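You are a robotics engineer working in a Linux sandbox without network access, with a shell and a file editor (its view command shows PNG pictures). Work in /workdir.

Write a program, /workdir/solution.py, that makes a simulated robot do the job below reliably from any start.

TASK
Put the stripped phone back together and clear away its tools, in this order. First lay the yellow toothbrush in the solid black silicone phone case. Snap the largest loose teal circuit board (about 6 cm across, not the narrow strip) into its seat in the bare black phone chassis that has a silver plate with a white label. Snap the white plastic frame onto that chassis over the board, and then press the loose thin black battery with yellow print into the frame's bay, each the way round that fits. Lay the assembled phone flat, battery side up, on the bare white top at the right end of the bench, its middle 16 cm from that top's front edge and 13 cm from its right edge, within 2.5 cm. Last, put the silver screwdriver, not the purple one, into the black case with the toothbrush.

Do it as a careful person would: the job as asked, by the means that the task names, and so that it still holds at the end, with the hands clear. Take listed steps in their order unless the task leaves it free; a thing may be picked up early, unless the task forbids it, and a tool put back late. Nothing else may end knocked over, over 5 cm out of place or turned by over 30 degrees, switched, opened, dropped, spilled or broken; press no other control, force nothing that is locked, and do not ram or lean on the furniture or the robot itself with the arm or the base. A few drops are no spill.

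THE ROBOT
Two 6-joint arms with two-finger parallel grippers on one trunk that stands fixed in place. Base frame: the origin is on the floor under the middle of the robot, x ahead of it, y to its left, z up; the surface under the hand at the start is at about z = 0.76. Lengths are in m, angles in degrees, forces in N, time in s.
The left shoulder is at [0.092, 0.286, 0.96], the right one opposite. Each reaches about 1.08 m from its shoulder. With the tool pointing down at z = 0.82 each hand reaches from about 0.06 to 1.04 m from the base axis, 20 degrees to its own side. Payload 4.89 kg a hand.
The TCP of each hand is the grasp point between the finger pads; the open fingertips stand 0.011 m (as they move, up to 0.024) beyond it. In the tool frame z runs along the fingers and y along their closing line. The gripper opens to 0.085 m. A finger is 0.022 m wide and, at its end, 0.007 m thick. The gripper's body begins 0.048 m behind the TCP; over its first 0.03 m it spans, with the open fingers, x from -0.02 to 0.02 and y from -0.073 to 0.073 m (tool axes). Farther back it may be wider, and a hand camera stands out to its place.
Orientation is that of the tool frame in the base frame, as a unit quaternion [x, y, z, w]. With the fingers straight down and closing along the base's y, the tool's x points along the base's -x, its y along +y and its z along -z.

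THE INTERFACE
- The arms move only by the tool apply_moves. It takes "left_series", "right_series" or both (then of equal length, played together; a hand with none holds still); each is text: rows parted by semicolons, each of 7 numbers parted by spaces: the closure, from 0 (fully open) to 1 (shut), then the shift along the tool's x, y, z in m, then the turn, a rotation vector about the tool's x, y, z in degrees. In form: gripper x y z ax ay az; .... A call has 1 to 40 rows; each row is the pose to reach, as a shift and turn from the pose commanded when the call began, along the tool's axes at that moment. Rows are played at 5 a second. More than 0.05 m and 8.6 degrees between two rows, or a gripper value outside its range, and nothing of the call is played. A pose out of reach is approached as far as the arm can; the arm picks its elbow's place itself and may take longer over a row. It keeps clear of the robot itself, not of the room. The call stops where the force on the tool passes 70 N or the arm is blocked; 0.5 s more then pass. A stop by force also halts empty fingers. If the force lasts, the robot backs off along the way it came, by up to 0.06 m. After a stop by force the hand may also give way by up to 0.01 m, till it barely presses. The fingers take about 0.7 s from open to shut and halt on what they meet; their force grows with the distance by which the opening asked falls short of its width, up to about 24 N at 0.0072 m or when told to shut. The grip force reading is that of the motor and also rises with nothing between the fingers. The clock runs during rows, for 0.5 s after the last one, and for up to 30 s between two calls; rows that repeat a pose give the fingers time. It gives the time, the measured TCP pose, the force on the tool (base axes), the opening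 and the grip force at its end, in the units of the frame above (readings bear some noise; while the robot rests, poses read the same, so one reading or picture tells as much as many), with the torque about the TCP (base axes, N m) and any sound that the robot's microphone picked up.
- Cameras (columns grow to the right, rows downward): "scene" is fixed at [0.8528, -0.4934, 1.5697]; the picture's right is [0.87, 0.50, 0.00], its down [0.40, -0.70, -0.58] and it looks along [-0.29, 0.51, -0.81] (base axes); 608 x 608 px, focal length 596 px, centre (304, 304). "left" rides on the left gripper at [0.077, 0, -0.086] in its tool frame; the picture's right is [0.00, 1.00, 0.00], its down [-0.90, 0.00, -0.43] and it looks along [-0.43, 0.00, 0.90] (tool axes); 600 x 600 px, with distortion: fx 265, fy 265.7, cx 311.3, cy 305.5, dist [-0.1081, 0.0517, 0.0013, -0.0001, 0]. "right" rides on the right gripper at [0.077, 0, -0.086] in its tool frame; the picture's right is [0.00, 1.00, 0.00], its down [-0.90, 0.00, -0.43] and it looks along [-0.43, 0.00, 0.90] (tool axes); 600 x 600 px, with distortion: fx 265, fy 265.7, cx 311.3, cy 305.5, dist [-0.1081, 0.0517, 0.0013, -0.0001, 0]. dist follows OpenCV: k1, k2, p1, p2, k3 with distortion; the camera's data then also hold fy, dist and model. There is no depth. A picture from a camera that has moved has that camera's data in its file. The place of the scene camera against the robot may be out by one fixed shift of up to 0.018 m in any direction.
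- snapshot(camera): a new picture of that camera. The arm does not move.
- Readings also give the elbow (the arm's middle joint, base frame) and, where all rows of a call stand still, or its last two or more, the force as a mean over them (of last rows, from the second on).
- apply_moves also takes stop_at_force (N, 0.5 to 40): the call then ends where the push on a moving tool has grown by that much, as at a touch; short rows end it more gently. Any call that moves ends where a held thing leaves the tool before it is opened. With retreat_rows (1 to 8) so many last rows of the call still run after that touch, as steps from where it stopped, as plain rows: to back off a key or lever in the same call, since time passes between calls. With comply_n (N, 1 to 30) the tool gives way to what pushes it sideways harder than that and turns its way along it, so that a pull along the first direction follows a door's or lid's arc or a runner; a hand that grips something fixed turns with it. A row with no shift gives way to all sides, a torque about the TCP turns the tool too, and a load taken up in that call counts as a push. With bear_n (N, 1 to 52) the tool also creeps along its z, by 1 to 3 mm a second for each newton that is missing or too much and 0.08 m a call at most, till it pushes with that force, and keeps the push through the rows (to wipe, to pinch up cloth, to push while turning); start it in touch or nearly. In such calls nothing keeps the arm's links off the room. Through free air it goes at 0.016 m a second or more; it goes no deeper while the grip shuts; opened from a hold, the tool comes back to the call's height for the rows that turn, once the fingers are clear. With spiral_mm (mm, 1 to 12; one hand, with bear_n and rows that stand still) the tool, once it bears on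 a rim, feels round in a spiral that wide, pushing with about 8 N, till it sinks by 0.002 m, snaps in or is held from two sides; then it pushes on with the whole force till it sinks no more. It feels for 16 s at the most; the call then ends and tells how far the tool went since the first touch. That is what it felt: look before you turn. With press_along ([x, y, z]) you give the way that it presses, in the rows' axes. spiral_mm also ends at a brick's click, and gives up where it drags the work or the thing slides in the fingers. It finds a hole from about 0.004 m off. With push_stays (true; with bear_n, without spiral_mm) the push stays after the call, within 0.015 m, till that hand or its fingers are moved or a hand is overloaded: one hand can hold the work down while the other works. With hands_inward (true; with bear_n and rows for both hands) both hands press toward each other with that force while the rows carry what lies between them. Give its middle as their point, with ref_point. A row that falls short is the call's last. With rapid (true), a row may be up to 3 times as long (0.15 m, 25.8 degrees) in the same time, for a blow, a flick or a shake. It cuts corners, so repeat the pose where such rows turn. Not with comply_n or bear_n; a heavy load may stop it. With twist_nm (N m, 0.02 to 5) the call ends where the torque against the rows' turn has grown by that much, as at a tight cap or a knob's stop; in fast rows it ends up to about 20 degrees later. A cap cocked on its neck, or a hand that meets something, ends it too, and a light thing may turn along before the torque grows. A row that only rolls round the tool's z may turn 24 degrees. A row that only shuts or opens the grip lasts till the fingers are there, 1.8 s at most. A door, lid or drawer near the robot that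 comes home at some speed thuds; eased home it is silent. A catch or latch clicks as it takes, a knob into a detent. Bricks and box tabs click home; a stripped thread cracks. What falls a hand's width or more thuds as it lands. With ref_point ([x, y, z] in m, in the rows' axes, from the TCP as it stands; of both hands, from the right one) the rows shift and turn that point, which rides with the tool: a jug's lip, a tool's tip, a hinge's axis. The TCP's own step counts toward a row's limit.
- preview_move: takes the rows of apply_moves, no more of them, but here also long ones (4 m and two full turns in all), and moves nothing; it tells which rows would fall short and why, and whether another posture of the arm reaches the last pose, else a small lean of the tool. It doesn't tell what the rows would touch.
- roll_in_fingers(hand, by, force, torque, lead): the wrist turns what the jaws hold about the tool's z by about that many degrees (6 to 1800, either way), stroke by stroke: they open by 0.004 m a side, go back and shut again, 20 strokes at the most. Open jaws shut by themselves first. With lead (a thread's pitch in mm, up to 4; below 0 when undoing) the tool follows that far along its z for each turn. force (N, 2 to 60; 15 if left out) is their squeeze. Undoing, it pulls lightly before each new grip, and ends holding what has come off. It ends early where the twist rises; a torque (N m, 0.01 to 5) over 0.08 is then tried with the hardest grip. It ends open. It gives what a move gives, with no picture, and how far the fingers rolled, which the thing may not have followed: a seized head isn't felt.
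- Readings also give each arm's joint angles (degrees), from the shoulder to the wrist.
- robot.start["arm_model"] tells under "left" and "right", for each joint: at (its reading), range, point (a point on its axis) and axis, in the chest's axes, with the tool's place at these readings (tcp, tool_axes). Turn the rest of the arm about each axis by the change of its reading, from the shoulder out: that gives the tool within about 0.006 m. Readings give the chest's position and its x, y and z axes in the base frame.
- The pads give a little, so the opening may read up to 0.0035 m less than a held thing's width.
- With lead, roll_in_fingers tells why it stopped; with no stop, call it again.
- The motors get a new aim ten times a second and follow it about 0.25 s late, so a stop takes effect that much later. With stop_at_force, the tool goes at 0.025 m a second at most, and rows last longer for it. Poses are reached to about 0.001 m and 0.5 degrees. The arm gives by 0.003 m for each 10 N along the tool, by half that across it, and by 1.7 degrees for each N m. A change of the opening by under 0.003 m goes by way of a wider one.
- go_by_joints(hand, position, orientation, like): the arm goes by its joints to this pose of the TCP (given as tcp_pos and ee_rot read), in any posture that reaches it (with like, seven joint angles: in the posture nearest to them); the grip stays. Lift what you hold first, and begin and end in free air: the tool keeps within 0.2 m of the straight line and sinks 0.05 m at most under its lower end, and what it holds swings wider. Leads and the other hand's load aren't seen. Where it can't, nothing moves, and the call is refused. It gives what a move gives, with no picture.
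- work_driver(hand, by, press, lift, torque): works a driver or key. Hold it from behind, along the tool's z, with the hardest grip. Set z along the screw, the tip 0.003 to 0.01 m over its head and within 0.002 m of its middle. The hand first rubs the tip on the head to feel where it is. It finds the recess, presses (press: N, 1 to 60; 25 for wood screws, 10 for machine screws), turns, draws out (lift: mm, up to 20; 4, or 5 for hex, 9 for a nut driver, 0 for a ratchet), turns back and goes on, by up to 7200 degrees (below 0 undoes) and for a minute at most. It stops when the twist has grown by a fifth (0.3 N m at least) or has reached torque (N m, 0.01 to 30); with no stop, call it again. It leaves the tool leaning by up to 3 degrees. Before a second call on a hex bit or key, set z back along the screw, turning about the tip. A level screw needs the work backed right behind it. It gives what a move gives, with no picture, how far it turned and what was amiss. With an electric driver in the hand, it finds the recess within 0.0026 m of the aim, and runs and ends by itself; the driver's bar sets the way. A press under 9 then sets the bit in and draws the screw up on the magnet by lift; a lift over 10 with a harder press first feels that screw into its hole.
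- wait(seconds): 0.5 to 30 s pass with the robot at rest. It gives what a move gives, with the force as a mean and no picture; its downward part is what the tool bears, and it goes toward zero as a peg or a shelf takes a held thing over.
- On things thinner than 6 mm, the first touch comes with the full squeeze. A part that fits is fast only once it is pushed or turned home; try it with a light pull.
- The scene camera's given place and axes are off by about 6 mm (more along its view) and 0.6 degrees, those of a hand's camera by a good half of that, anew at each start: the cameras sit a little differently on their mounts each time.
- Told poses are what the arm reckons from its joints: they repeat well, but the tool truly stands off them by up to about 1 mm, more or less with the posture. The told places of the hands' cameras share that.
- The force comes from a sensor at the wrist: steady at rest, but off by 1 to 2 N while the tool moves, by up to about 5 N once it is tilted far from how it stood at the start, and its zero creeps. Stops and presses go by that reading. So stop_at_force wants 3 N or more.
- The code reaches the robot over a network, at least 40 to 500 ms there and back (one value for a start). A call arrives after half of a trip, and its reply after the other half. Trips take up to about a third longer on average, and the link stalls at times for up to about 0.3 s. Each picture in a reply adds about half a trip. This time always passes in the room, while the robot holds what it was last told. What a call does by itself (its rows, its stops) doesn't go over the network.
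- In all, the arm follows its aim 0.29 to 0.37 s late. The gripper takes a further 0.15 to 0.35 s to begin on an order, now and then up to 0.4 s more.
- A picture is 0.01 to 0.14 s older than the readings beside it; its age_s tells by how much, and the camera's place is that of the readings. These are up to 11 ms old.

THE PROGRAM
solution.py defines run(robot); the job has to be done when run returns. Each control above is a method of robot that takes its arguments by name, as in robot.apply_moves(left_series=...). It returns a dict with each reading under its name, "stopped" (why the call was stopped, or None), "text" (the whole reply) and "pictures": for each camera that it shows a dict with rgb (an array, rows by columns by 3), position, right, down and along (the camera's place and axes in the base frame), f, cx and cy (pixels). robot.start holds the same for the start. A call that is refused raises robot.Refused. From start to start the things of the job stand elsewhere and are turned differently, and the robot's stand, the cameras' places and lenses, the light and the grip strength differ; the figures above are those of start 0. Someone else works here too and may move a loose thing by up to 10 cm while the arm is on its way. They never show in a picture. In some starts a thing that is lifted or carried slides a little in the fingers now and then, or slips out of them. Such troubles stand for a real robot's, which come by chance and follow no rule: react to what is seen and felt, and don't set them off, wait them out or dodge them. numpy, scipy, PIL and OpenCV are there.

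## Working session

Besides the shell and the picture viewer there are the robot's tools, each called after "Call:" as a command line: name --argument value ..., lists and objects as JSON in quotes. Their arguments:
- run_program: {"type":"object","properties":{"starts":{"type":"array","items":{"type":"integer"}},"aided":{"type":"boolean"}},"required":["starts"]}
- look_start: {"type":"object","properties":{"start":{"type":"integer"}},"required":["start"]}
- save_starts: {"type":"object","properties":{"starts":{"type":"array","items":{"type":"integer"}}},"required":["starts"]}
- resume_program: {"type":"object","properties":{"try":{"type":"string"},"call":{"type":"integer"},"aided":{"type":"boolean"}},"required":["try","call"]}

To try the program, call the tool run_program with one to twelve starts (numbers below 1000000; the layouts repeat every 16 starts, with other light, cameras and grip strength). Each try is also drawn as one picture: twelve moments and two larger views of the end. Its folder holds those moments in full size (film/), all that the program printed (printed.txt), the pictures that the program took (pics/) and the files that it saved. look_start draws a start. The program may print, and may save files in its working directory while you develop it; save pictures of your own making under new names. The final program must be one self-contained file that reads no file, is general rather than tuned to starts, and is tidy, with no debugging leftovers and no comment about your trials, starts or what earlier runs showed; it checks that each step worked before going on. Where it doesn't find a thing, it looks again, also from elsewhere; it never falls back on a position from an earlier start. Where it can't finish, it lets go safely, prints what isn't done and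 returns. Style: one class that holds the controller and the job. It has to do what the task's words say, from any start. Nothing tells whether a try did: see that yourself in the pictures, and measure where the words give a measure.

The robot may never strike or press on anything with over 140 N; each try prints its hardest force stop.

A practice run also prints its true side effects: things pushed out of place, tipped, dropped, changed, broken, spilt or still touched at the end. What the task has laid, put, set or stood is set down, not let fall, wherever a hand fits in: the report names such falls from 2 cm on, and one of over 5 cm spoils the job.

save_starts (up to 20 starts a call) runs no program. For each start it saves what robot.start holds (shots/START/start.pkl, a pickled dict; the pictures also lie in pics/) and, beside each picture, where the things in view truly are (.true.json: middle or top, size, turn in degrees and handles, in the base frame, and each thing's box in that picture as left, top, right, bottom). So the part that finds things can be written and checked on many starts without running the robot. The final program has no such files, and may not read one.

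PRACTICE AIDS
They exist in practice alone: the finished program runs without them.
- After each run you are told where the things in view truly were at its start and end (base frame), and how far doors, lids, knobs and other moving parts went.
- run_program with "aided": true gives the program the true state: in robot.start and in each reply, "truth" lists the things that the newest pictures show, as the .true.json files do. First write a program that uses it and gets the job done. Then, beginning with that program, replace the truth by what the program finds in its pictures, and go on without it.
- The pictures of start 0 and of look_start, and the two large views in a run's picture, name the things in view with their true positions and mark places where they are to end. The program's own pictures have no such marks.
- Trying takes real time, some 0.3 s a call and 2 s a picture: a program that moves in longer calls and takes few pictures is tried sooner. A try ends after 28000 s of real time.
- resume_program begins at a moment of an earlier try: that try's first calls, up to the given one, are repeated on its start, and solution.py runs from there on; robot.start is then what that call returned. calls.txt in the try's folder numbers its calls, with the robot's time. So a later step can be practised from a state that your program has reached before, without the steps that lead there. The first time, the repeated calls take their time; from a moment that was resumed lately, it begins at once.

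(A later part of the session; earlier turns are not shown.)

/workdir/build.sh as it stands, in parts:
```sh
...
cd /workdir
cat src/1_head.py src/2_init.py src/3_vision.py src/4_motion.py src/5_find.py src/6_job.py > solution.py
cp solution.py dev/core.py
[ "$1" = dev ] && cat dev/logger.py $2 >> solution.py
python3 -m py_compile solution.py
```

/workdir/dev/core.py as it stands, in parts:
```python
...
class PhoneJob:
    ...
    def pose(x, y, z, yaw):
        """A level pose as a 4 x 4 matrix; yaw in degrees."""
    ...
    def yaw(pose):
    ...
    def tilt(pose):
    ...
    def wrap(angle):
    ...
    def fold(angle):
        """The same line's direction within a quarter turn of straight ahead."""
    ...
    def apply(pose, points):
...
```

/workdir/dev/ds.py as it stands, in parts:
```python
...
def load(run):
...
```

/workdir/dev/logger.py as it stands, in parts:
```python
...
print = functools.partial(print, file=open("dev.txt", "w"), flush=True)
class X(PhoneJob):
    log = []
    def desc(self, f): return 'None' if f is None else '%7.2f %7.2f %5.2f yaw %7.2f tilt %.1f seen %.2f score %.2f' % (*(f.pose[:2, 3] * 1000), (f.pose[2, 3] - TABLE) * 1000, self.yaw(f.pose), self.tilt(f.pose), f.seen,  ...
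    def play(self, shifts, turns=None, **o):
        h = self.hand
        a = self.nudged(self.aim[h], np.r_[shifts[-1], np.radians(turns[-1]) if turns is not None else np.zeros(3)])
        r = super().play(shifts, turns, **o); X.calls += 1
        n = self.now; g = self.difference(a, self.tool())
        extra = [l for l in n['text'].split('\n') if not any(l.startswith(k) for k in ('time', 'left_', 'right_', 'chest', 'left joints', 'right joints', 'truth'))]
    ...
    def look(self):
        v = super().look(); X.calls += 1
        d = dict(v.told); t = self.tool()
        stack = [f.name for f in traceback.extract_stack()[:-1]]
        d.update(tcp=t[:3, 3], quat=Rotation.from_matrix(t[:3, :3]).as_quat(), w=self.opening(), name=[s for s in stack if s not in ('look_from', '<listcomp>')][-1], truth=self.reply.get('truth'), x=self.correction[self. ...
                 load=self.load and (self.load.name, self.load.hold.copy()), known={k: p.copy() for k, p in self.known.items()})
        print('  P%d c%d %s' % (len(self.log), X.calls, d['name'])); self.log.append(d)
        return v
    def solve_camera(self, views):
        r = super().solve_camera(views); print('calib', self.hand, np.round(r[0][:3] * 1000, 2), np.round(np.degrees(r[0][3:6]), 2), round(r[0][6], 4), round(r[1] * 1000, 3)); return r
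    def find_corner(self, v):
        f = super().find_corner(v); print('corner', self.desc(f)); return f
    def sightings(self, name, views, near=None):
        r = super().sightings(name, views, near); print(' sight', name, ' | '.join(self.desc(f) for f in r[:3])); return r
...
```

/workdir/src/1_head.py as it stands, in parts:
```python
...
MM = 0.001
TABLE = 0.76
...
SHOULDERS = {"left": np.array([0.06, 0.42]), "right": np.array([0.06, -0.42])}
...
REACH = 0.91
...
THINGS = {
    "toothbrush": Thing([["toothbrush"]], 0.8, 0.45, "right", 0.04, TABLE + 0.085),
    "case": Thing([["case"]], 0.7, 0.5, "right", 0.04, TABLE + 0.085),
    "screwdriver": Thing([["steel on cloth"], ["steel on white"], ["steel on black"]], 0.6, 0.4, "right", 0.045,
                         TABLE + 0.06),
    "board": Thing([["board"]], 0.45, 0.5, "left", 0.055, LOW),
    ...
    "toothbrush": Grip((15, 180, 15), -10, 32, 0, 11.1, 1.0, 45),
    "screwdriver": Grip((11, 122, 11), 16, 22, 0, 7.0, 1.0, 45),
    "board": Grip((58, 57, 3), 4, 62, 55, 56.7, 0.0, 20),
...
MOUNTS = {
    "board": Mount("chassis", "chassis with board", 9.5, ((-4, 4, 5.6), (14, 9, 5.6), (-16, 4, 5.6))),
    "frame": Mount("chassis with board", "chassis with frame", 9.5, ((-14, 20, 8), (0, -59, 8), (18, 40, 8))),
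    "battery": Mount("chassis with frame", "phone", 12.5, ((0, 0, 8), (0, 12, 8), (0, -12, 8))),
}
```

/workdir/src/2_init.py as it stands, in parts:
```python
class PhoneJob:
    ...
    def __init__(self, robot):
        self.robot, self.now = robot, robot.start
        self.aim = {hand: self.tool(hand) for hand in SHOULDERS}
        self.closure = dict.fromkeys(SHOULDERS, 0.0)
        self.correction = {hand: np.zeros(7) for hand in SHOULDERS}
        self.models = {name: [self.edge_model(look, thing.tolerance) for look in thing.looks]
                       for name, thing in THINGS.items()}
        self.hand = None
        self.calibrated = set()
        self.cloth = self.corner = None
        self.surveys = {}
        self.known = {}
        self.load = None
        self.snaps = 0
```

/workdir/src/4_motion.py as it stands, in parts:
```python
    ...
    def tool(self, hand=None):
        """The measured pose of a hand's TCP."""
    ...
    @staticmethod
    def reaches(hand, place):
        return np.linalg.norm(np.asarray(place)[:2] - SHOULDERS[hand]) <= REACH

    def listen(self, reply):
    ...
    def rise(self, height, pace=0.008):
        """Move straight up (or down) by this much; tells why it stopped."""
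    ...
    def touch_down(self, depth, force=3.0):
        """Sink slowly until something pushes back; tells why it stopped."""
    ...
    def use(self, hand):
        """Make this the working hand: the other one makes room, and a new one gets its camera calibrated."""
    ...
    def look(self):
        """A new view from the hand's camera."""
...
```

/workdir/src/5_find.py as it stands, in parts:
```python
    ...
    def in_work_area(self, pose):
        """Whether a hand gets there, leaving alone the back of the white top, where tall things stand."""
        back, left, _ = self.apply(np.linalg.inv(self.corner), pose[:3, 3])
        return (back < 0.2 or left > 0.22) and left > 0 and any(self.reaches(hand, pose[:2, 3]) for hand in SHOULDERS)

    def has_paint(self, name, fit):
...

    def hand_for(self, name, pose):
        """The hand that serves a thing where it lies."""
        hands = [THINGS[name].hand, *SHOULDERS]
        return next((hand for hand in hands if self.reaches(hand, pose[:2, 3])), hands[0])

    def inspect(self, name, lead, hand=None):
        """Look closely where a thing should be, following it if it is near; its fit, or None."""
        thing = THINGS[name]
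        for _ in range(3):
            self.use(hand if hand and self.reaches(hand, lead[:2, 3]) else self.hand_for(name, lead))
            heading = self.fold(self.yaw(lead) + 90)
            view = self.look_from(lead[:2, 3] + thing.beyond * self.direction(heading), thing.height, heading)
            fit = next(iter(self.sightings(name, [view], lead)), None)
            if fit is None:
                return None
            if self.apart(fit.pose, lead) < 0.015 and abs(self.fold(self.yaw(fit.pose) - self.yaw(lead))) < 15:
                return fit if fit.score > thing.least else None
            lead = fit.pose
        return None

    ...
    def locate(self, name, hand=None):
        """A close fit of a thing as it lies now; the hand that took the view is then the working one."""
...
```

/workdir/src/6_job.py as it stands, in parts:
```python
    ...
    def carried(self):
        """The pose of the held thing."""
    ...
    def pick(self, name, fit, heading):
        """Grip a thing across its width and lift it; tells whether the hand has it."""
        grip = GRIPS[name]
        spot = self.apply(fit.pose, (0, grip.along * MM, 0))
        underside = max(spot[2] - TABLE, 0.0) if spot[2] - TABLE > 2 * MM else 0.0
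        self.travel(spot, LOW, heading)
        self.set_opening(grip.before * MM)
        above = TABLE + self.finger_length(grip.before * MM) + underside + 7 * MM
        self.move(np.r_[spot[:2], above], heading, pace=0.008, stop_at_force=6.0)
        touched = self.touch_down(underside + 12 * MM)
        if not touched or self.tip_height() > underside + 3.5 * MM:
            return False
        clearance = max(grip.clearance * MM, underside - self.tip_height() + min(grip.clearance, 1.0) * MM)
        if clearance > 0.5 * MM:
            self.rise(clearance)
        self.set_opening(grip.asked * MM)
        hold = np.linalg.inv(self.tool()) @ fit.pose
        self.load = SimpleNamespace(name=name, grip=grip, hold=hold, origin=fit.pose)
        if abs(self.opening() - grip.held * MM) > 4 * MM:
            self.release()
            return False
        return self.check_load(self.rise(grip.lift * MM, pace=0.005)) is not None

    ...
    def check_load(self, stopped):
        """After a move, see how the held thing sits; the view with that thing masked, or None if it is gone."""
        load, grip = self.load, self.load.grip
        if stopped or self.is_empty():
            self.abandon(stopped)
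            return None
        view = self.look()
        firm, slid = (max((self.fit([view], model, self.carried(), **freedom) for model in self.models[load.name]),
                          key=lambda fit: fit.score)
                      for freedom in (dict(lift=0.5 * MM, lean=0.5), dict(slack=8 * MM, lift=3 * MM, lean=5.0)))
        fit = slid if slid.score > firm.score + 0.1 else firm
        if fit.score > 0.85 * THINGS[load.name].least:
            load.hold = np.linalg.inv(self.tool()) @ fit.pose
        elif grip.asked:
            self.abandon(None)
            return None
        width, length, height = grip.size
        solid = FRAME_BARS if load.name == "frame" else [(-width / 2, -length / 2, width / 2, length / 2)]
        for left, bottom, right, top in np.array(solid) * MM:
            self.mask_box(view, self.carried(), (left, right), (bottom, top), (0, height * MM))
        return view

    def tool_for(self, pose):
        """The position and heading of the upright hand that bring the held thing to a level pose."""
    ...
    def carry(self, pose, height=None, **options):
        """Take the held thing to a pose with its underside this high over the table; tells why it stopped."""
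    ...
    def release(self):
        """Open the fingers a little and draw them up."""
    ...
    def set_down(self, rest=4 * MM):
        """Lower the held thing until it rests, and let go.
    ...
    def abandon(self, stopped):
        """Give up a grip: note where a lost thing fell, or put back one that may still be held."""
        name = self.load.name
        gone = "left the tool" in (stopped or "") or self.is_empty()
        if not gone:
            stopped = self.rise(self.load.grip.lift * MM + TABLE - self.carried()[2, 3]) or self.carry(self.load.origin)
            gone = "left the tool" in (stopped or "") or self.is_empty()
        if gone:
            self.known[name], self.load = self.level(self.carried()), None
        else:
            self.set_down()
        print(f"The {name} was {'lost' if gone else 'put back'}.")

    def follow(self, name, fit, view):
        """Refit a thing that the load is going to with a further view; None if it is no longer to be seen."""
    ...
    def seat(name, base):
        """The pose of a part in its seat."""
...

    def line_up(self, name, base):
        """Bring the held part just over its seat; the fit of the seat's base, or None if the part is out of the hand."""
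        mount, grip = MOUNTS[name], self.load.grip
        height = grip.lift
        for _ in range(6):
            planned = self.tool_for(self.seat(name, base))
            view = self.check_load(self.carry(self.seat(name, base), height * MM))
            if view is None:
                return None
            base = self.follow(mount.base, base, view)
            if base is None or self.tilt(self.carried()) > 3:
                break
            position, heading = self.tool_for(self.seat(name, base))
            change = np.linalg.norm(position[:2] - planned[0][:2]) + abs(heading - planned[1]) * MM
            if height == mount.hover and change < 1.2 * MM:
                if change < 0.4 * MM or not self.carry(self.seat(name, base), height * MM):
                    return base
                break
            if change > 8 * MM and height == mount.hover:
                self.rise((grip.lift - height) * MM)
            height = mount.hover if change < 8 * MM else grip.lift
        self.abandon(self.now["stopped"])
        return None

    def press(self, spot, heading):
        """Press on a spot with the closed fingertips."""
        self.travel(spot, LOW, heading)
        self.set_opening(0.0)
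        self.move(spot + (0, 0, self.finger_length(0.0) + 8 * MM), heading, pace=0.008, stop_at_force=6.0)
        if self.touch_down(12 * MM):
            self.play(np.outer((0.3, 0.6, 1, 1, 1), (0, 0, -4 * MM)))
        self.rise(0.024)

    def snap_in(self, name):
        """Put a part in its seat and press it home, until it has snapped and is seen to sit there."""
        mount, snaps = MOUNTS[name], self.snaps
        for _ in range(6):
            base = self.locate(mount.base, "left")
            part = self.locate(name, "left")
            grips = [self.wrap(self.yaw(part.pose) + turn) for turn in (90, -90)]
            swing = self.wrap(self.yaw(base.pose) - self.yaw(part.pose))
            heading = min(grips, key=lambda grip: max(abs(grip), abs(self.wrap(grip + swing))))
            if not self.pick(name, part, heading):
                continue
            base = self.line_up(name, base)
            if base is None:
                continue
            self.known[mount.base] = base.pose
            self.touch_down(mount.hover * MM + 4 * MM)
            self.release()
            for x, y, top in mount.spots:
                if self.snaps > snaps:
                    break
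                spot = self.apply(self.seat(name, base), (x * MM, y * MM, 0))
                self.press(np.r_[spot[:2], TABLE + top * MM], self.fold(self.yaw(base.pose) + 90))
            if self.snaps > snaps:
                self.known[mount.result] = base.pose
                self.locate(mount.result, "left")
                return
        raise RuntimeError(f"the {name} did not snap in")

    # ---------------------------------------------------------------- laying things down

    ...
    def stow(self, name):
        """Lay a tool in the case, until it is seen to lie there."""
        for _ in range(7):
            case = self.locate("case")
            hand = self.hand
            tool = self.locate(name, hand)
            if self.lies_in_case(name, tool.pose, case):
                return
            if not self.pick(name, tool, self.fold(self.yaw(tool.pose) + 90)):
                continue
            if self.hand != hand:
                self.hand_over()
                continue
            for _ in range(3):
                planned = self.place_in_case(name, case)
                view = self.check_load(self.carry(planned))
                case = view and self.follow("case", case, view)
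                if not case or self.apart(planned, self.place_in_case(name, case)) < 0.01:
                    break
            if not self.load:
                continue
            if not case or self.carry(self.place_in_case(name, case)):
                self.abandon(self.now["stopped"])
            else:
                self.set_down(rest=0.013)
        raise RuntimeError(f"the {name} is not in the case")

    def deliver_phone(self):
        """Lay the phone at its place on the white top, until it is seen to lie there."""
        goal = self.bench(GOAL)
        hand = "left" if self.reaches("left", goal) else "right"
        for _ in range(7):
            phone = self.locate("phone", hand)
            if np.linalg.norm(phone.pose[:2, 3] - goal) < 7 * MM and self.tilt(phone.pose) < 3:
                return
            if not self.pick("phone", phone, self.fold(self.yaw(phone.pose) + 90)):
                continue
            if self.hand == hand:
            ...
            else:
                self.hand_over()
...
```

```bash
cd /workdir; sed -n '/P9 /,/P17 /p' runs/011_start6/dev.txt | cut -c1-170; python3 dev/show.py runs/011_start6 11,12,13,14 60,0,560,500 0.8; sed -n '/Done: press the/,$p' runs/011_start0/dev.txt | grep -E "TOUCH|stopped|HOLD|LOCATED|follow|truth|P[0-9]" | cut -c1-150
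```

```text
  P9 c25 inspect
 sight toothbrush  655.94   20.15 -1.08 yaw  179.06 tilt 1.5 seen 1.00 score 0.70
LOCATED toothbrush  655.94   20.15 -1.08 yaw  179.06 tilt 1.5 seen 1.00 score 0.70
   c26 60 r 656.8 17.6 tip 48.2 yaw 50.1 gap 0.5 -0.4 -0.4 -0.1 w 85.3 Fz 0.4 g 0.0
   c27 63 r 655.7 29.9 tip 41.4 yaw 89.0 gap -0.4 -0.2 0.0 -0.0 w 85.3 Fz 0.4 g 0.0
   c28 65 r 655.7 29.9 tip 28.8 yaw 89.0 gap -0.3 -0.2 0.0 -0.0 w 32.0 Fz 0.1 g 0.0
   c29 67 r 655.8 29.8 tip 7.3 yaw 89.0 gap -0.3 -0.3 0.3 -0.0 w 32.0 Fz 0.1 g 0.1 6.0
   c30 70 r 656.0 30.0 tip 1.0 yaw 89.0 gap -0.0 -0.1 5.9 -0.0 w 32.0 Fz 0.5 g 0.2 3.0 TOUCH
   c31 72 r 656.1 30.1 tip 2.2 yaw 89.0 gap 0.1 0.1 0.2 -0.0 w 32.0 Fz -0.4 g 0.1
   c32 73 r 656.2 30.1 tip 1.2 yaw 89.0 gap 0.2 0.1 0.1 -0.0 w 11.2 Fz 0.1 g 31.9
   c33 76 r 656.1 29.8 tip 46.1 yaw 89.0 gap 0.0 -0.2 0.0 -0.0 w 11.2 Fz -0.3 g 32.0
  P10 c34 check_load
 HOLD toothbrush [ -8.1   0.9 -26.5] yaw 90.1 tilt 1.4 moved [1.8 0.9 0. ]
   c35 80 r 886.8 -23.7 tip 46.7 yaw 50.5 gap 0.3 -0.2 -0.6 0.1 w 11.2 Fz -0.2 g 32.0
  P11 c36 check_load
 HOLD toothbrush [ -8.7   1.1 -24.5] yaw 90.2 tilt 1.7 moved [-0.6  0.3  2. ]
 follow alone case  856.60  -35.55  0.77 yaw  140.49 tilt 2.3 seen 0.73 score 0.93
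 follow case  856.50  -35.32  0.69 yaw  140.56 tilt 2.2 seen 0.73 score 0.88
   c37 82 r 887.5 -22.5 tip 44.6 yaw 50.4 gap 0.3 1.0 -0.7 0.2 w 11.2 Fz -0.1 g 32.1
   c38 88 r 888.5 -22.7 tip 14.4 yaw 50.6 gap 1.2 0.5 21.6 0.1 w 11.2 Fz 2.4 g 31.6 3.0 TOUCH
   c39 90 r 887.4 -23.4 tip 12.9 yaw 50.6 gap -1.1 -0.7 -1.5 0.0 w 11.2 Fz -0.1 g 0.7
   c40 94 r 887.5 -23.0 tip 6.3 yaw 50.6 gap 0.1 0.4 10.0 0.0 w 10.7 Fz 1.7 g 0.0 3.0 TOUCH
   c41 96 r 887.4 -23.1 tip 6.4 yaw 50.6 gap -0.1 -0.1 -0.9 0.1 w 32.0 Fz -0.1 g 0.1
   c42 97 r 887.3 -23.1 tip 34.0 yaw 50.6 gap -0.2 -0.1 -1.1 0.1 w 32.0 Fz -0.1 g 0.1
   c43 99 r 866.8 -11.3 tip 61.8 yaw 50.6 gap -0.1 0.5 0.0 0.1 w 32.0 Fz -0.1 g 0.0
   c44 101 r 866.8 -11.3 tip 74.2 yaw 50.6 gap -0.0 0.4 -0.2 0.1 w 85.3 Fz 0.0 g 0.0
  P12 c45 inspect
 sight case  861.22  -36.46  0.88 yaw  140.01 tilt 1.5 seen 1.00 score 0.86
LOCATED case  861.22  -36.46  0.88 yaw  140.01 tilt 1.5 seen 1.00 score 0.86
   c46 103 r 869.0 -16.2 tip 74.1 yaw 50.7 gap -0.2 0.3 -0.3 -0.1 w 85.3 Fz -0.3 g 0.1
  P13 c47 inspect
 sight toothbrush 
   c48 106 r 865.4 -36.1 tip 138.7 yaw -0.1 gap 0.1 0.3 -0.7 -0.2 w 85.3 Fz -0.3 g 0.0
  P14 c49 leads
 sight toothbrush 
   c50 110 r 745.2 128.9 tip 139.3 yaw 25.0 gap 0.0 -0.2 -0.1 -0.0 w 85.3 Fz 0.0 g 0.1
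  P15 c51 survey
   c52 112 r 841.6 8.3 tip 139.4 yaw 25.0 gap -0.7 -0.2 0.0 -0.2 w 85.3 Fz 0.2 g 0.0
  P16 c53 survey
 sight toothbrush 
   c54 115 r 813.8 -6.9 tip 239.3 yaw 24.9 gap -0.4 -0.2 -0.1 -0.1 w 85.3 Fz -0.4 g 0.0
   c55 121 r 419.8 -499.8 tip 238.6 yaw -0.0 gap -0.2 0.2 -0.8 0.0 w 85.3 Fz -0.1 g 0.1
   c56 125 l 696.2 31.9 tip 139.4 yaw 0.0 gap 0.2 -0.1 0.0 0.1 w 85.3 Fz -0.3 g 0.0
   c57 129 l 708.0 -1.4 tip 54.8 yaw -70.0 gap 0.0 -0.5 0.4 -0.0 w 85.3 Fz 0.0 g 0.1
  P17 c58 calibrate
  P42 c156 inspect
LOCATED phone  764.02  159.82 -0.01 yaw  -90.37 tilt 0.0 seen 1.00 score 0.90
   c160 380 l 761.7 160.0 tip 0.1 yaw -0.2 gap 0.6 0.1 4.9 0.1 w 82.4 Fz 0.9 g 0.2 3.0 TOUCH
  P43 c164 check_load
 HOLD phone [  2.3   0.3 -16.8] yaw -90.1 tilt 0.6 moved [-0.5  0.7  0. ]
  P44 c166 check_load
 HOLD phone [  2.5   0.2 -16.9] yaw -90.1 tilt 0.5 moved [ 0.2 -0.1 -0. ]
  P45 c168 check_load
 HOLD phone [  2.2   0.2 -16.9] yaw -90.1 tilt 0.6 moved [-0.2 -0.1  0. ]
  P46 c170 check_load
 HOLD phone [  2.2  -0.1 -17.1] yaw -90.1 tilt 0.7 moved [-0.1 -0.2 -0.2]
   c171 410 l 665.6 -187.8 tip 0.5 yaw 0.3 gap -0.1 0.2 7.4 0.2 w 69.1 Fz 0.8 g 23.3 3.0 TOUCH
  P47 c177 inspect
LOCATED phone  667.93 -187.70 -0.23 yaw  -89.79 tilt 0.1 seen 1.00 score 0.80
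  P48 c181 inspect
LOCATED case  757.02  -35.19  0.05 yaw  140.79 tilt 0.5 seen 1.00 score 0.88
  P49 c183 inspect
LOCATED screwdriver  700.82    8.29 -0.01 yaw  -59.22 tilt 0.0 seen 1.00 score 0.53
   c187 453 r 714.1 16.2 tip 0.3 yaw 30.7 gap -0.3 -0.2 5.4 -0.0 w 21.6 Fz -0.1 g 0.1 3.0 TOUCH
  P50 c191 check_load
 HOLD screwdriver [-17.6   0.4 -25.2] yaw -90.2 tilt 0.3 moved [-2.5  0.4 -0. ]
  P51 c193 check_load
 HOLD screwdriver [-19.3   0.6 -25.2] yaw -89.6 tilt 0.3 moved [-1.7  0.2  0. ]
 follow alone case  757.31  -36.31 -0.13 yaw  140.39 tilt 0.6 seen 0.71 score 0.91
 follow case  757.06  -35.39  0.07 yaw  140.78 tilt 0.6 seen 0.70 score 0.47
   c195 473 r 762.3 -9.2 tip 5.3 yaw 50.8 gap 1.3 0.4 12.3 0.3 w 8.4 Fz 1.2 g 23.9 3.0 TOUCH
  P52 c200 inspect
LOCATED case  760.80  -36.59 -0.07 yaw  146.29 tilt 0.2 seen 1.00 score 0.86
  P53 c202 inspect
LOCATED screwdriver  752.64  -15.24 -0.02 yaw  -38.53 tilt 0.0 seen 1.00 score 0.71
truth toothbrush [0.762, -0.064, 0.775] 56.0 2 [0.765, 0.786]
truth silver screwdriver [0.746, -0.024, 0.769] -44.0 88 [0.761, 0.777]
truth black silicone case [0.76, -0.038, 0.767] 146.0 1 [0.76, 0.775]
truth phone chassis [0.668, -0.188, 0.763] -90.0 0 [0.76, 0.766]
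truth main circuit board [0.704, -0.188, 0.765] -90.0 0 [0.763, 0.766]
truth white phone frame [0.668, -0.188, 0.765] -90.0 0 [0.762, 0.769]
truth phone battery [0.647, -0.186, 0.766] -90.0 0 [0.763, 0.768]
```

View /workdir/dev/a.png

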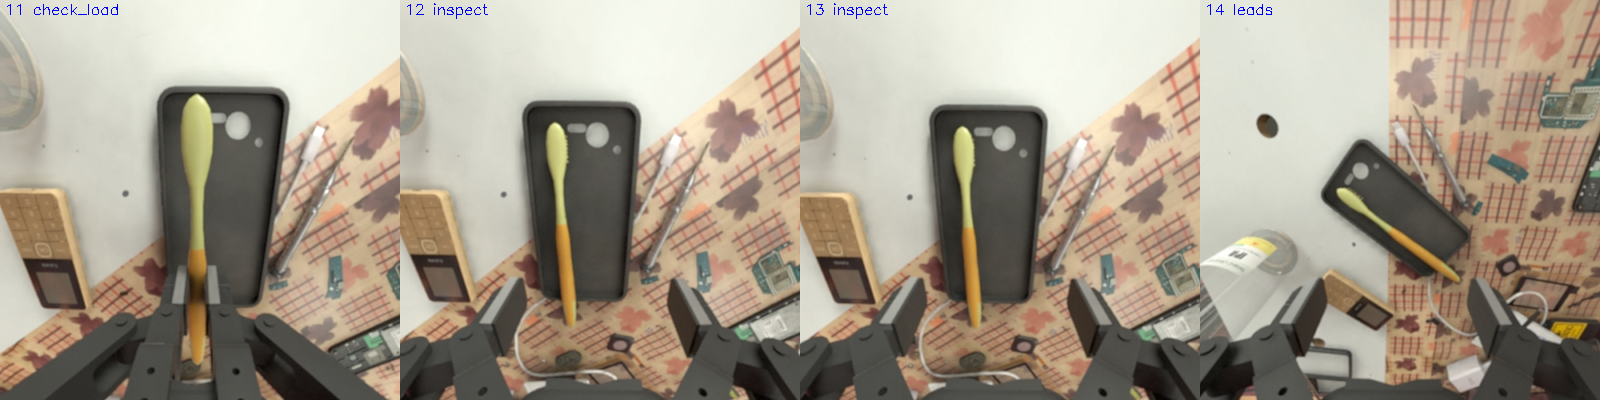

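```bash
cd /workdir && sed -n '/LOCATED board/,/Done: snap the board/p' runs/011_start2/dev.txt | grep -v "follow alone\| sight" | cut -c1-150 | head -40; python3 dev/show.py runs/011_start0 47,51,52,53 60,0,560,500 0.8; python3 - <<'E'
import pickle
L=pickle.load(open('/workdir/runs/011_start2/log.pkl','rb'))
for k in range(22,30):
    for t in L[k]['truth']:
        if t['name'] in ('main circuit board',): print(k,L[k]['name'],t['centre'],t['yaw'],t['tilt'])
E
```

```text
LOCATED board  690.48   81.80  0.63 yaw  -91.03 tilt 0.7 seen 1.00 score 0.92
   c67 147 l 694.4 81.8 tip 41.4 yaw -1.0 gap -0.1 0.1 0.0 -0.0 w 85.2 Fz -0.6 g 0.0
   c68 149 l 694.3 81.8 tip 33.9 yaw -1.0 gap -0.2 0.1 0.0 -0.0 w 62.4 Fz -0.4 g 0.1
   c69 151 l 694.9 81.5 tip 7.1 yaw -1.0 gap 0.4 -0.2 -0.0 -0.0 w 62.4 Fz 0.6 g 0.1 6.0
   c70 155 l 694.7 81.6 tip 0.2 yaw -1.0 gap 0.1 -0.1 5.1 -0.0 w 62.4 Fz 0.6 g 0.3 3.0 TOUCH
   c71 157 l 695.1 81.7 tip 0.4 yaw -1.0 gap 0.4 0.1 1.7 0.1 w 55.9 Fz 3.6 g 3.1
   c72 158 l 695.0 81.6 tip 5.1 yaw -1.0 gap 0.3 0.0 -13.4 0.0 w 55.2 Fz -1.1 g 0.1 stopped in ng left the tool; the commanded pose is now the measure
The board was lost.
   c73 160 l 694.9 81.8 tip 31.9 yaw -1.0 gap -0.1 0.2 -0.3 0.0 w 55.2 Fz -0.9 g 0.0
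   c74 163 l 852.0 149.1 tip 32.4 yaw -0.6 gap 0.1 0.2 0.2 0.1 w 55.2 Fz -0.8 g 0.0
   c75 164 l 851.9 149.1 tip 41.6 yaw -0.5 gap -0.0 0.1 0.1 0.1 w 85.2 Fz -0.3 g 0.1
  P24 c76 inspect
LOCATED chassis  797.00  149.41  0.41 yaw  -90.59 tilt 0.2 seen 1.00 score 0.92
   c77 168 l 745.4 80.5 tip 41.5 yaw -1.1 gap 0.1 -0.0 0.1 0.2 w 85.2 Fz -1.1 g 0.0
  P25 c78 inspect
LOCATED board  691.00   83.35  0.12 yaw  -90.95 tilt 0.0 seen 1.00 score 0.92
   c79 170 l 695.0 83.4 tip 40.6 yaw -0.9 gap -0.0 0.1 -0.8 0.0 w 85.2 Fz -0.6 g 0.1
   c80 172 l 695.0 83.3 tip 33.1 yaw -0.9 gap -0.0 -0.0 -0.6 0.0 w 62.4 Fz -0.7 g 0.0
   c81 174 l 695.6 83.5 tip 6.9 yaw -0.9 gap 0.6 0.2 -0.2 0.0 w 62.4 Fz -0.9 g 0.1 6.0
   c82 178 l 695.4 83.4 tip -0.0 yaw -0.9 gap 0.2 0.1 4.9 0.0 w 62.4 Fz 0.1 g 0.3 3.0 TOUCH
   c83 181 l 695.4 83.2 tip 0.2 yaw -0.9 gap 0.0 -0.2 1.5 0.0 w 56.9 Fz 2.3 g 7.1
   c84 183 l 695.5 83.3 tip 18.7 yaw -0.9 gap 0.1 -0.1 -0.4 0.0 w 56.9 Fz -0.7 g 7.6
  P26 c85 check_load
 HOLD board [ -4.7   0.4 -19.2] yaw -90.0 tilt 0.3 moved [-0.3  0.3  0.3]
   c86 186 l 837.3 147.9 tip 19.6 yaw -0.7 gap -0.6 -0.4 -0.2 -0.3 w 56.9 Fz -0.5 g 7.1
  P27 c87 check_load
 HOLD board [ -4.5   0.4 -19.1] yaw -90.0 tilt 0.5 moved [0.2 0.1 0.1]
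 follow chassis  797.05  149.42  0.49 yaw  -90.60 tilt 0.3 seen 0.68 score 0.91
   c88 188 l 837.4 147.8 tip 9.0 yaw -0.7 gap -0.4 -0.5 -0.2 -0.3 w 56.9 Fz -0.8 g 6.8
  P28 c89 check_load
 HOLD board [ -4.5   0.5 -19.1] yaw -89.9 tilt 0.6 moved [ 0.1  0.1 -0. ]
 follow chassis  797.06  149.42  0.60 yaw  -90.59 tilt 0.4 seen 0.64 score 0.92
   c90 191 l 837.4 147.9 tip 5.4 yaw -0.9 gap -0.3 -0.2 9.8 -0.2 w 56.9 Fz 1.2 g 7.3 3.0 TOUCH
   c91 193 l 837.5 147.9 tip 6.7 yaw -0.8 gap 0.1 0.0 0.0 0.6 w 62.4 Fz 0.0 g 0.1
   c92 195 l 837.7 148.1 tip 34.9 yaw -0.7 gap 0.3 0.2 0.1 0.4 w 62.8 Fz 0.1 g 0.0
   c93 196 l 837.2 152.4 tip 33.5 yaw -0.5 gap -0.1 -0.3 -0.4 0.2 w 62.4 Fz -1.0 g 0.0
   c94 199 l 837.2 152.3 tip 27.7 yaw -0.5 gap -0.1 -0.3 -0.3 0.2 w 0.0 Fz -0.6 g 29.8
   c95 200 l 837.4 152.6 tip 13.9 yaw -0.5 gap 0.1 -0.1 0.3 0.2 w 0.0 Fz -0.1 g 30.0 6.0
   c96 205 l 837.6 153.2 tip 5.9 yaw -0.3 gap 0.3 0.5 4.2 0.2 w 0.0 Fz 0.7 g 26.9 3.0 heard: snap TOUCH
   c97 207 l 837.8 153.1 tip 5.6 yaw -0.3 gap 0.2 -0.1 3.7 0.0 w 0.0 Fz 7.5 g 26.8
23 inspect [0.691, 0.081, 0.761] -91.0 0
25 inspect [0.691, 0.083, 0.761] -91.0 0
26 check_load [0.691, 0.083, 0.78] -91.0 0
27 check_load [0.833, 0.148, 0.781] -91.0 0
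28 check_load [0.833, 0.148, 0.77] -91.0 0
29 inspect [0.833, 0.148, 0.765] -91.0 0
```

View /workdir/dev/a.png

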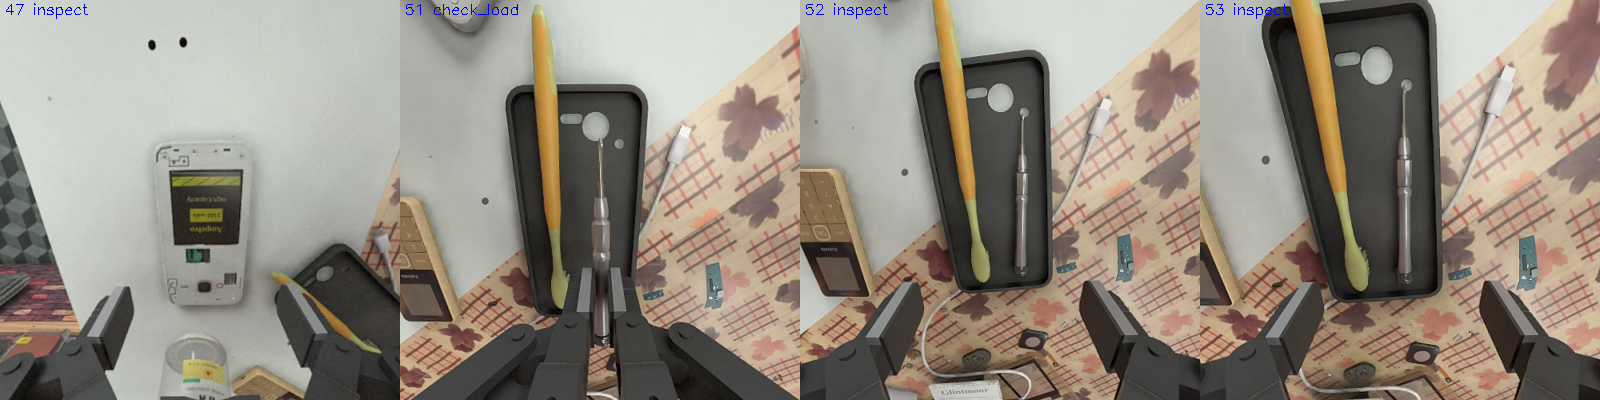

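```bash
cd /workdir && python3 - <<'E'
p='src/5_find.py'; s=open(p).read()
s=s.replace('''        """Whether a hand gets there, leaving alone the back of the white top, where tall things stand."""
        back, left, _ = self.apply(np.linalg.inv(self.corner), pose[:3, 3])
        return (back < 0.2 or left > 0.22) and left > 0 and any(self.reaches(hand, pose[:2, 3]) for hand in SHOULDERS)
''','''        """Whether a hand gets near there, leaving alone the back of the white top, where tall things stand."""
        back, left, _ = self.apply(np.linalg.inv(self.corner), pose[:3, 3])
        near = min(self.stretch(hand, pose[:2, 3]) for hand in SHOULDERS) < REACH + 0.08
        return near and back > -0.05 and left > 0 and (back < 0.2 or left > 0.2)
''')
s=s.replace('''    def hand_for(self, name, pose):
        """The hand that serves a thing where it lies."""
        hands = [THINGS[name].hand, *SHOULDERS]
        return next((hand for hand in hands if self.reaches(hand, pose[:2, 3])), hands[0])

''','''    def hand_for(self, place, wish):
        """The wished hand if it reaches a place, or else the nearer one."""
        return wish if self.stretch(wish, place) <= REACH else min(SHOULDERS, key=lambda hand: self.stretch(hand, place))

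''')
s=s.replace('''            self.use(hand if hand and self.reaches(hand, lead[:2, 3]) else self.hand_for(name, lead))
''','''            self.use(self.hand_for(lead[:2, 3], hand or thing.hand))
''')
open(p,'w').write(s)

p='src/4_motion.py'; s=open(p).read()
s=s.replace('''    def reaches(hand, place):
        return np.linalg.norm(np.asarray(place)[:2] - SHOULDERS[hand]) <= REACH
''','''    def stretch(hand, place):
        """How far a place is from a hand's shoulder, seen from above."""
        return np.linalg.norm(np.asarray(place)[:2] - SHOULDERS[hand])
''')
open(p,'w').write(s)

p='src/6_job.py'; s=open(p).read()
s=s.replace('''        hand = "left" if self.reaches("left", goal) else "right"
''','''        hand = self.hand_for(goal, "left")
''')
s=s.replace('''        self.load = SimpleNamespace(name=name, grip=grip, hold=hold, origin=fit.pose)
''','''        if not underside or name not in self.homes:
            self.homes[name] = fit.pose
        self.load = SimpleNamespace(name=name, grip=grip, hold=hold)
''')
s=s.replace("self.carry(self.load.origin)","self.carry(self.homes[name])")
a=s.index('        view = self.look()\n        firm'); b=s.index('        width, length, height = grip.size')
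s=s[:a]+'''        view = self.look()
        if load.name in ("board", "frame", "battery", "phone"):
            model = self.models[load.name][0]
            firm = self.fit([view], model, self.carried(), lift=0.5 * MM, lean=0.5)
            slid = self.fit([view], model, self.carried(), slack=8 * MM, lift=3 * MM, lean=5.0)
            fit = slid if slid.score > firm.score + 0.1 else firm
            if fit.score < 0.85 * THINGS[load.name].least:
                self.abandon(None)
                return None
            load.hold = np.linalg.inv(self.tool()) @ fit.pose
'''+s[b:]
s=s.replace("self.set_down(rest=0.013)","self.set_down(rest=0.017)")
a=s.index('    def line_up(self'); b=s.index('    def press(self')
s=s[:a]+'''    def line_up(self, name, base):
        """Bring the held part just over its seat, or else give up the grip; the base's fit, or None if it is gone."""
        mount, grip = MOUNTS[name], self.load.grip
        height = grip.lift
        for _ in range(6):
            planned = self.tool_for(self.seat(name, base))
            view = self.check_load(self.carry(self.seat(name, base), height * MM))
            if view is None:
                return base
            base = self.follow(mount.base, base, view)
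            if base is None or self.tilt(self.carried()) > 3:
                break
            position, heading = self.tool_for(self.seat(name, base))
            change = np.linalg.norm(position[:2] - planned[0][:2]) + abs(heading - planned[1]) * MM
            if height == mount.hover and change < 1.2 * MM:
                if change < 0.4 * MM or not self.carry(self.seat(name, base), height * MM):
                    return base
                break
            if change > 8 * MM and height == mount.hover:
                self.rise((grip.lift - height) * MM)
            height = mount.hover if change < 8 * MM else grip.lift
        self.abandon(self.now["stopped"])
        return base

'''+s[b:]
a=s.index('    def snap_in(self'); b=s.index('    # ---------------------------------------------------------------- laying things down')
s=s[:a]+'''    def snap_in(self, name):
        """Put a part in its seat and press it home, until it has snapped and is seen to sit there."""
        mount, snaps, base = MOUNTS[name], self.snaps, None
        for _ in range(8):
            base = base or self.locate(mount.base, "left")
            part = self.locate(name, "left")
            grips = [self.wrap(self.yaw(part.pose) + turn) for turn in (90, -90)]
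            swing = self.wrap(self.yaw(base.pose) - self.yaw(part.pose))
            heading = min(grips, key=lambda grip: max(abs(grip), abs(self.wrap(grip + swing))))
            if self.pick(name, part, heading):
                base = self.line_up(name, base)
            if self.load:
                self.known[mount.base] = base.pose
                self.touch_down(mount.hover * MM + 4 * MM)
                self.release()
                for x, y, top in mount.spots:
                    if self.snaps == snaps:
                        spot = self.apply(self.seat(name, base), (x * MM, y * MM, 0))
                        self.press(np.r_[spot[:2], TABLE + top * MM], self.fold(self.yaw(base.pose) + 90))
            if self.snaps > snaps:
                self.known[mount.result] = self.known[mount.base]
                self.locate(mount.result, "left")
                return
        raise RuntimeError(f"the {name} did not snap in")

'''+s[b:]
open(p,'w').write(s)
p='src/2_init.py'; s=open(p).read()
s=s.replace("        self.known = {}\n","        self.known = {}\n        self.homes = {}\n")
open(p,'w').write(s)
p='src/1_head.py'; s=open(p).read()
s=s.replace('16, 22, 0, 7.0, 1.0, 45','16, 22, 0, 8.4, 1.0, 45')
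open(p,'w').write(s)
p='dev/logger.py'; s=open(p).read()
s=s.replace('''        print('  P%d c%d %s' % (len(self.log), X.calls, d['name'])); self.log.append(d)
''','''        print('  P%d c%d %s' % (len(self.log), X.calls, d['name'])); self.log.append(d)
        for th in d['truth'] or []:
            if th['name'] in KEYS and 'centre' in th:
                old = self.seen.get(th['name']); self.seen[th['name']] = th
                if old and (np.abs(np.subtract(old['centre'], th['centre'])).max() > 0.003 or abs(old['tilt'] - th['tilt']) > 2):
                    print('TRUE', th['name'], old['centre'], old['yaw'], '->', th['centre'], th['yaw'], 'tilt', th['tilt'], 'HELD' if self.load else '')
''')
s=s.replace("    T = {}\n","    T = {}; seen = {}\n")
s=s.replace("class X(PhoneJob):","KEYS = ('toothbrush', 'silver screwdriver', 'black silicone case', 'phone chassis', 'main circuit board', 'white phone frame', 'phone battery')\nclass X(PhoneJob):")
open(p,'w').write(s)
E
grep -n reaches src/*; ./build.sh dev
```

```text
src/4_motion.py:62:        """Take the empty hand as near to a place as it reaches at this height, leaving the table straight up."""
src/5_find.py:111:        """The wished hand if it reaches a place, or else the nearer one."""
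src/6_job.py:198:        """Leave the held thing on the white top, where the other hand reaches it."""
```

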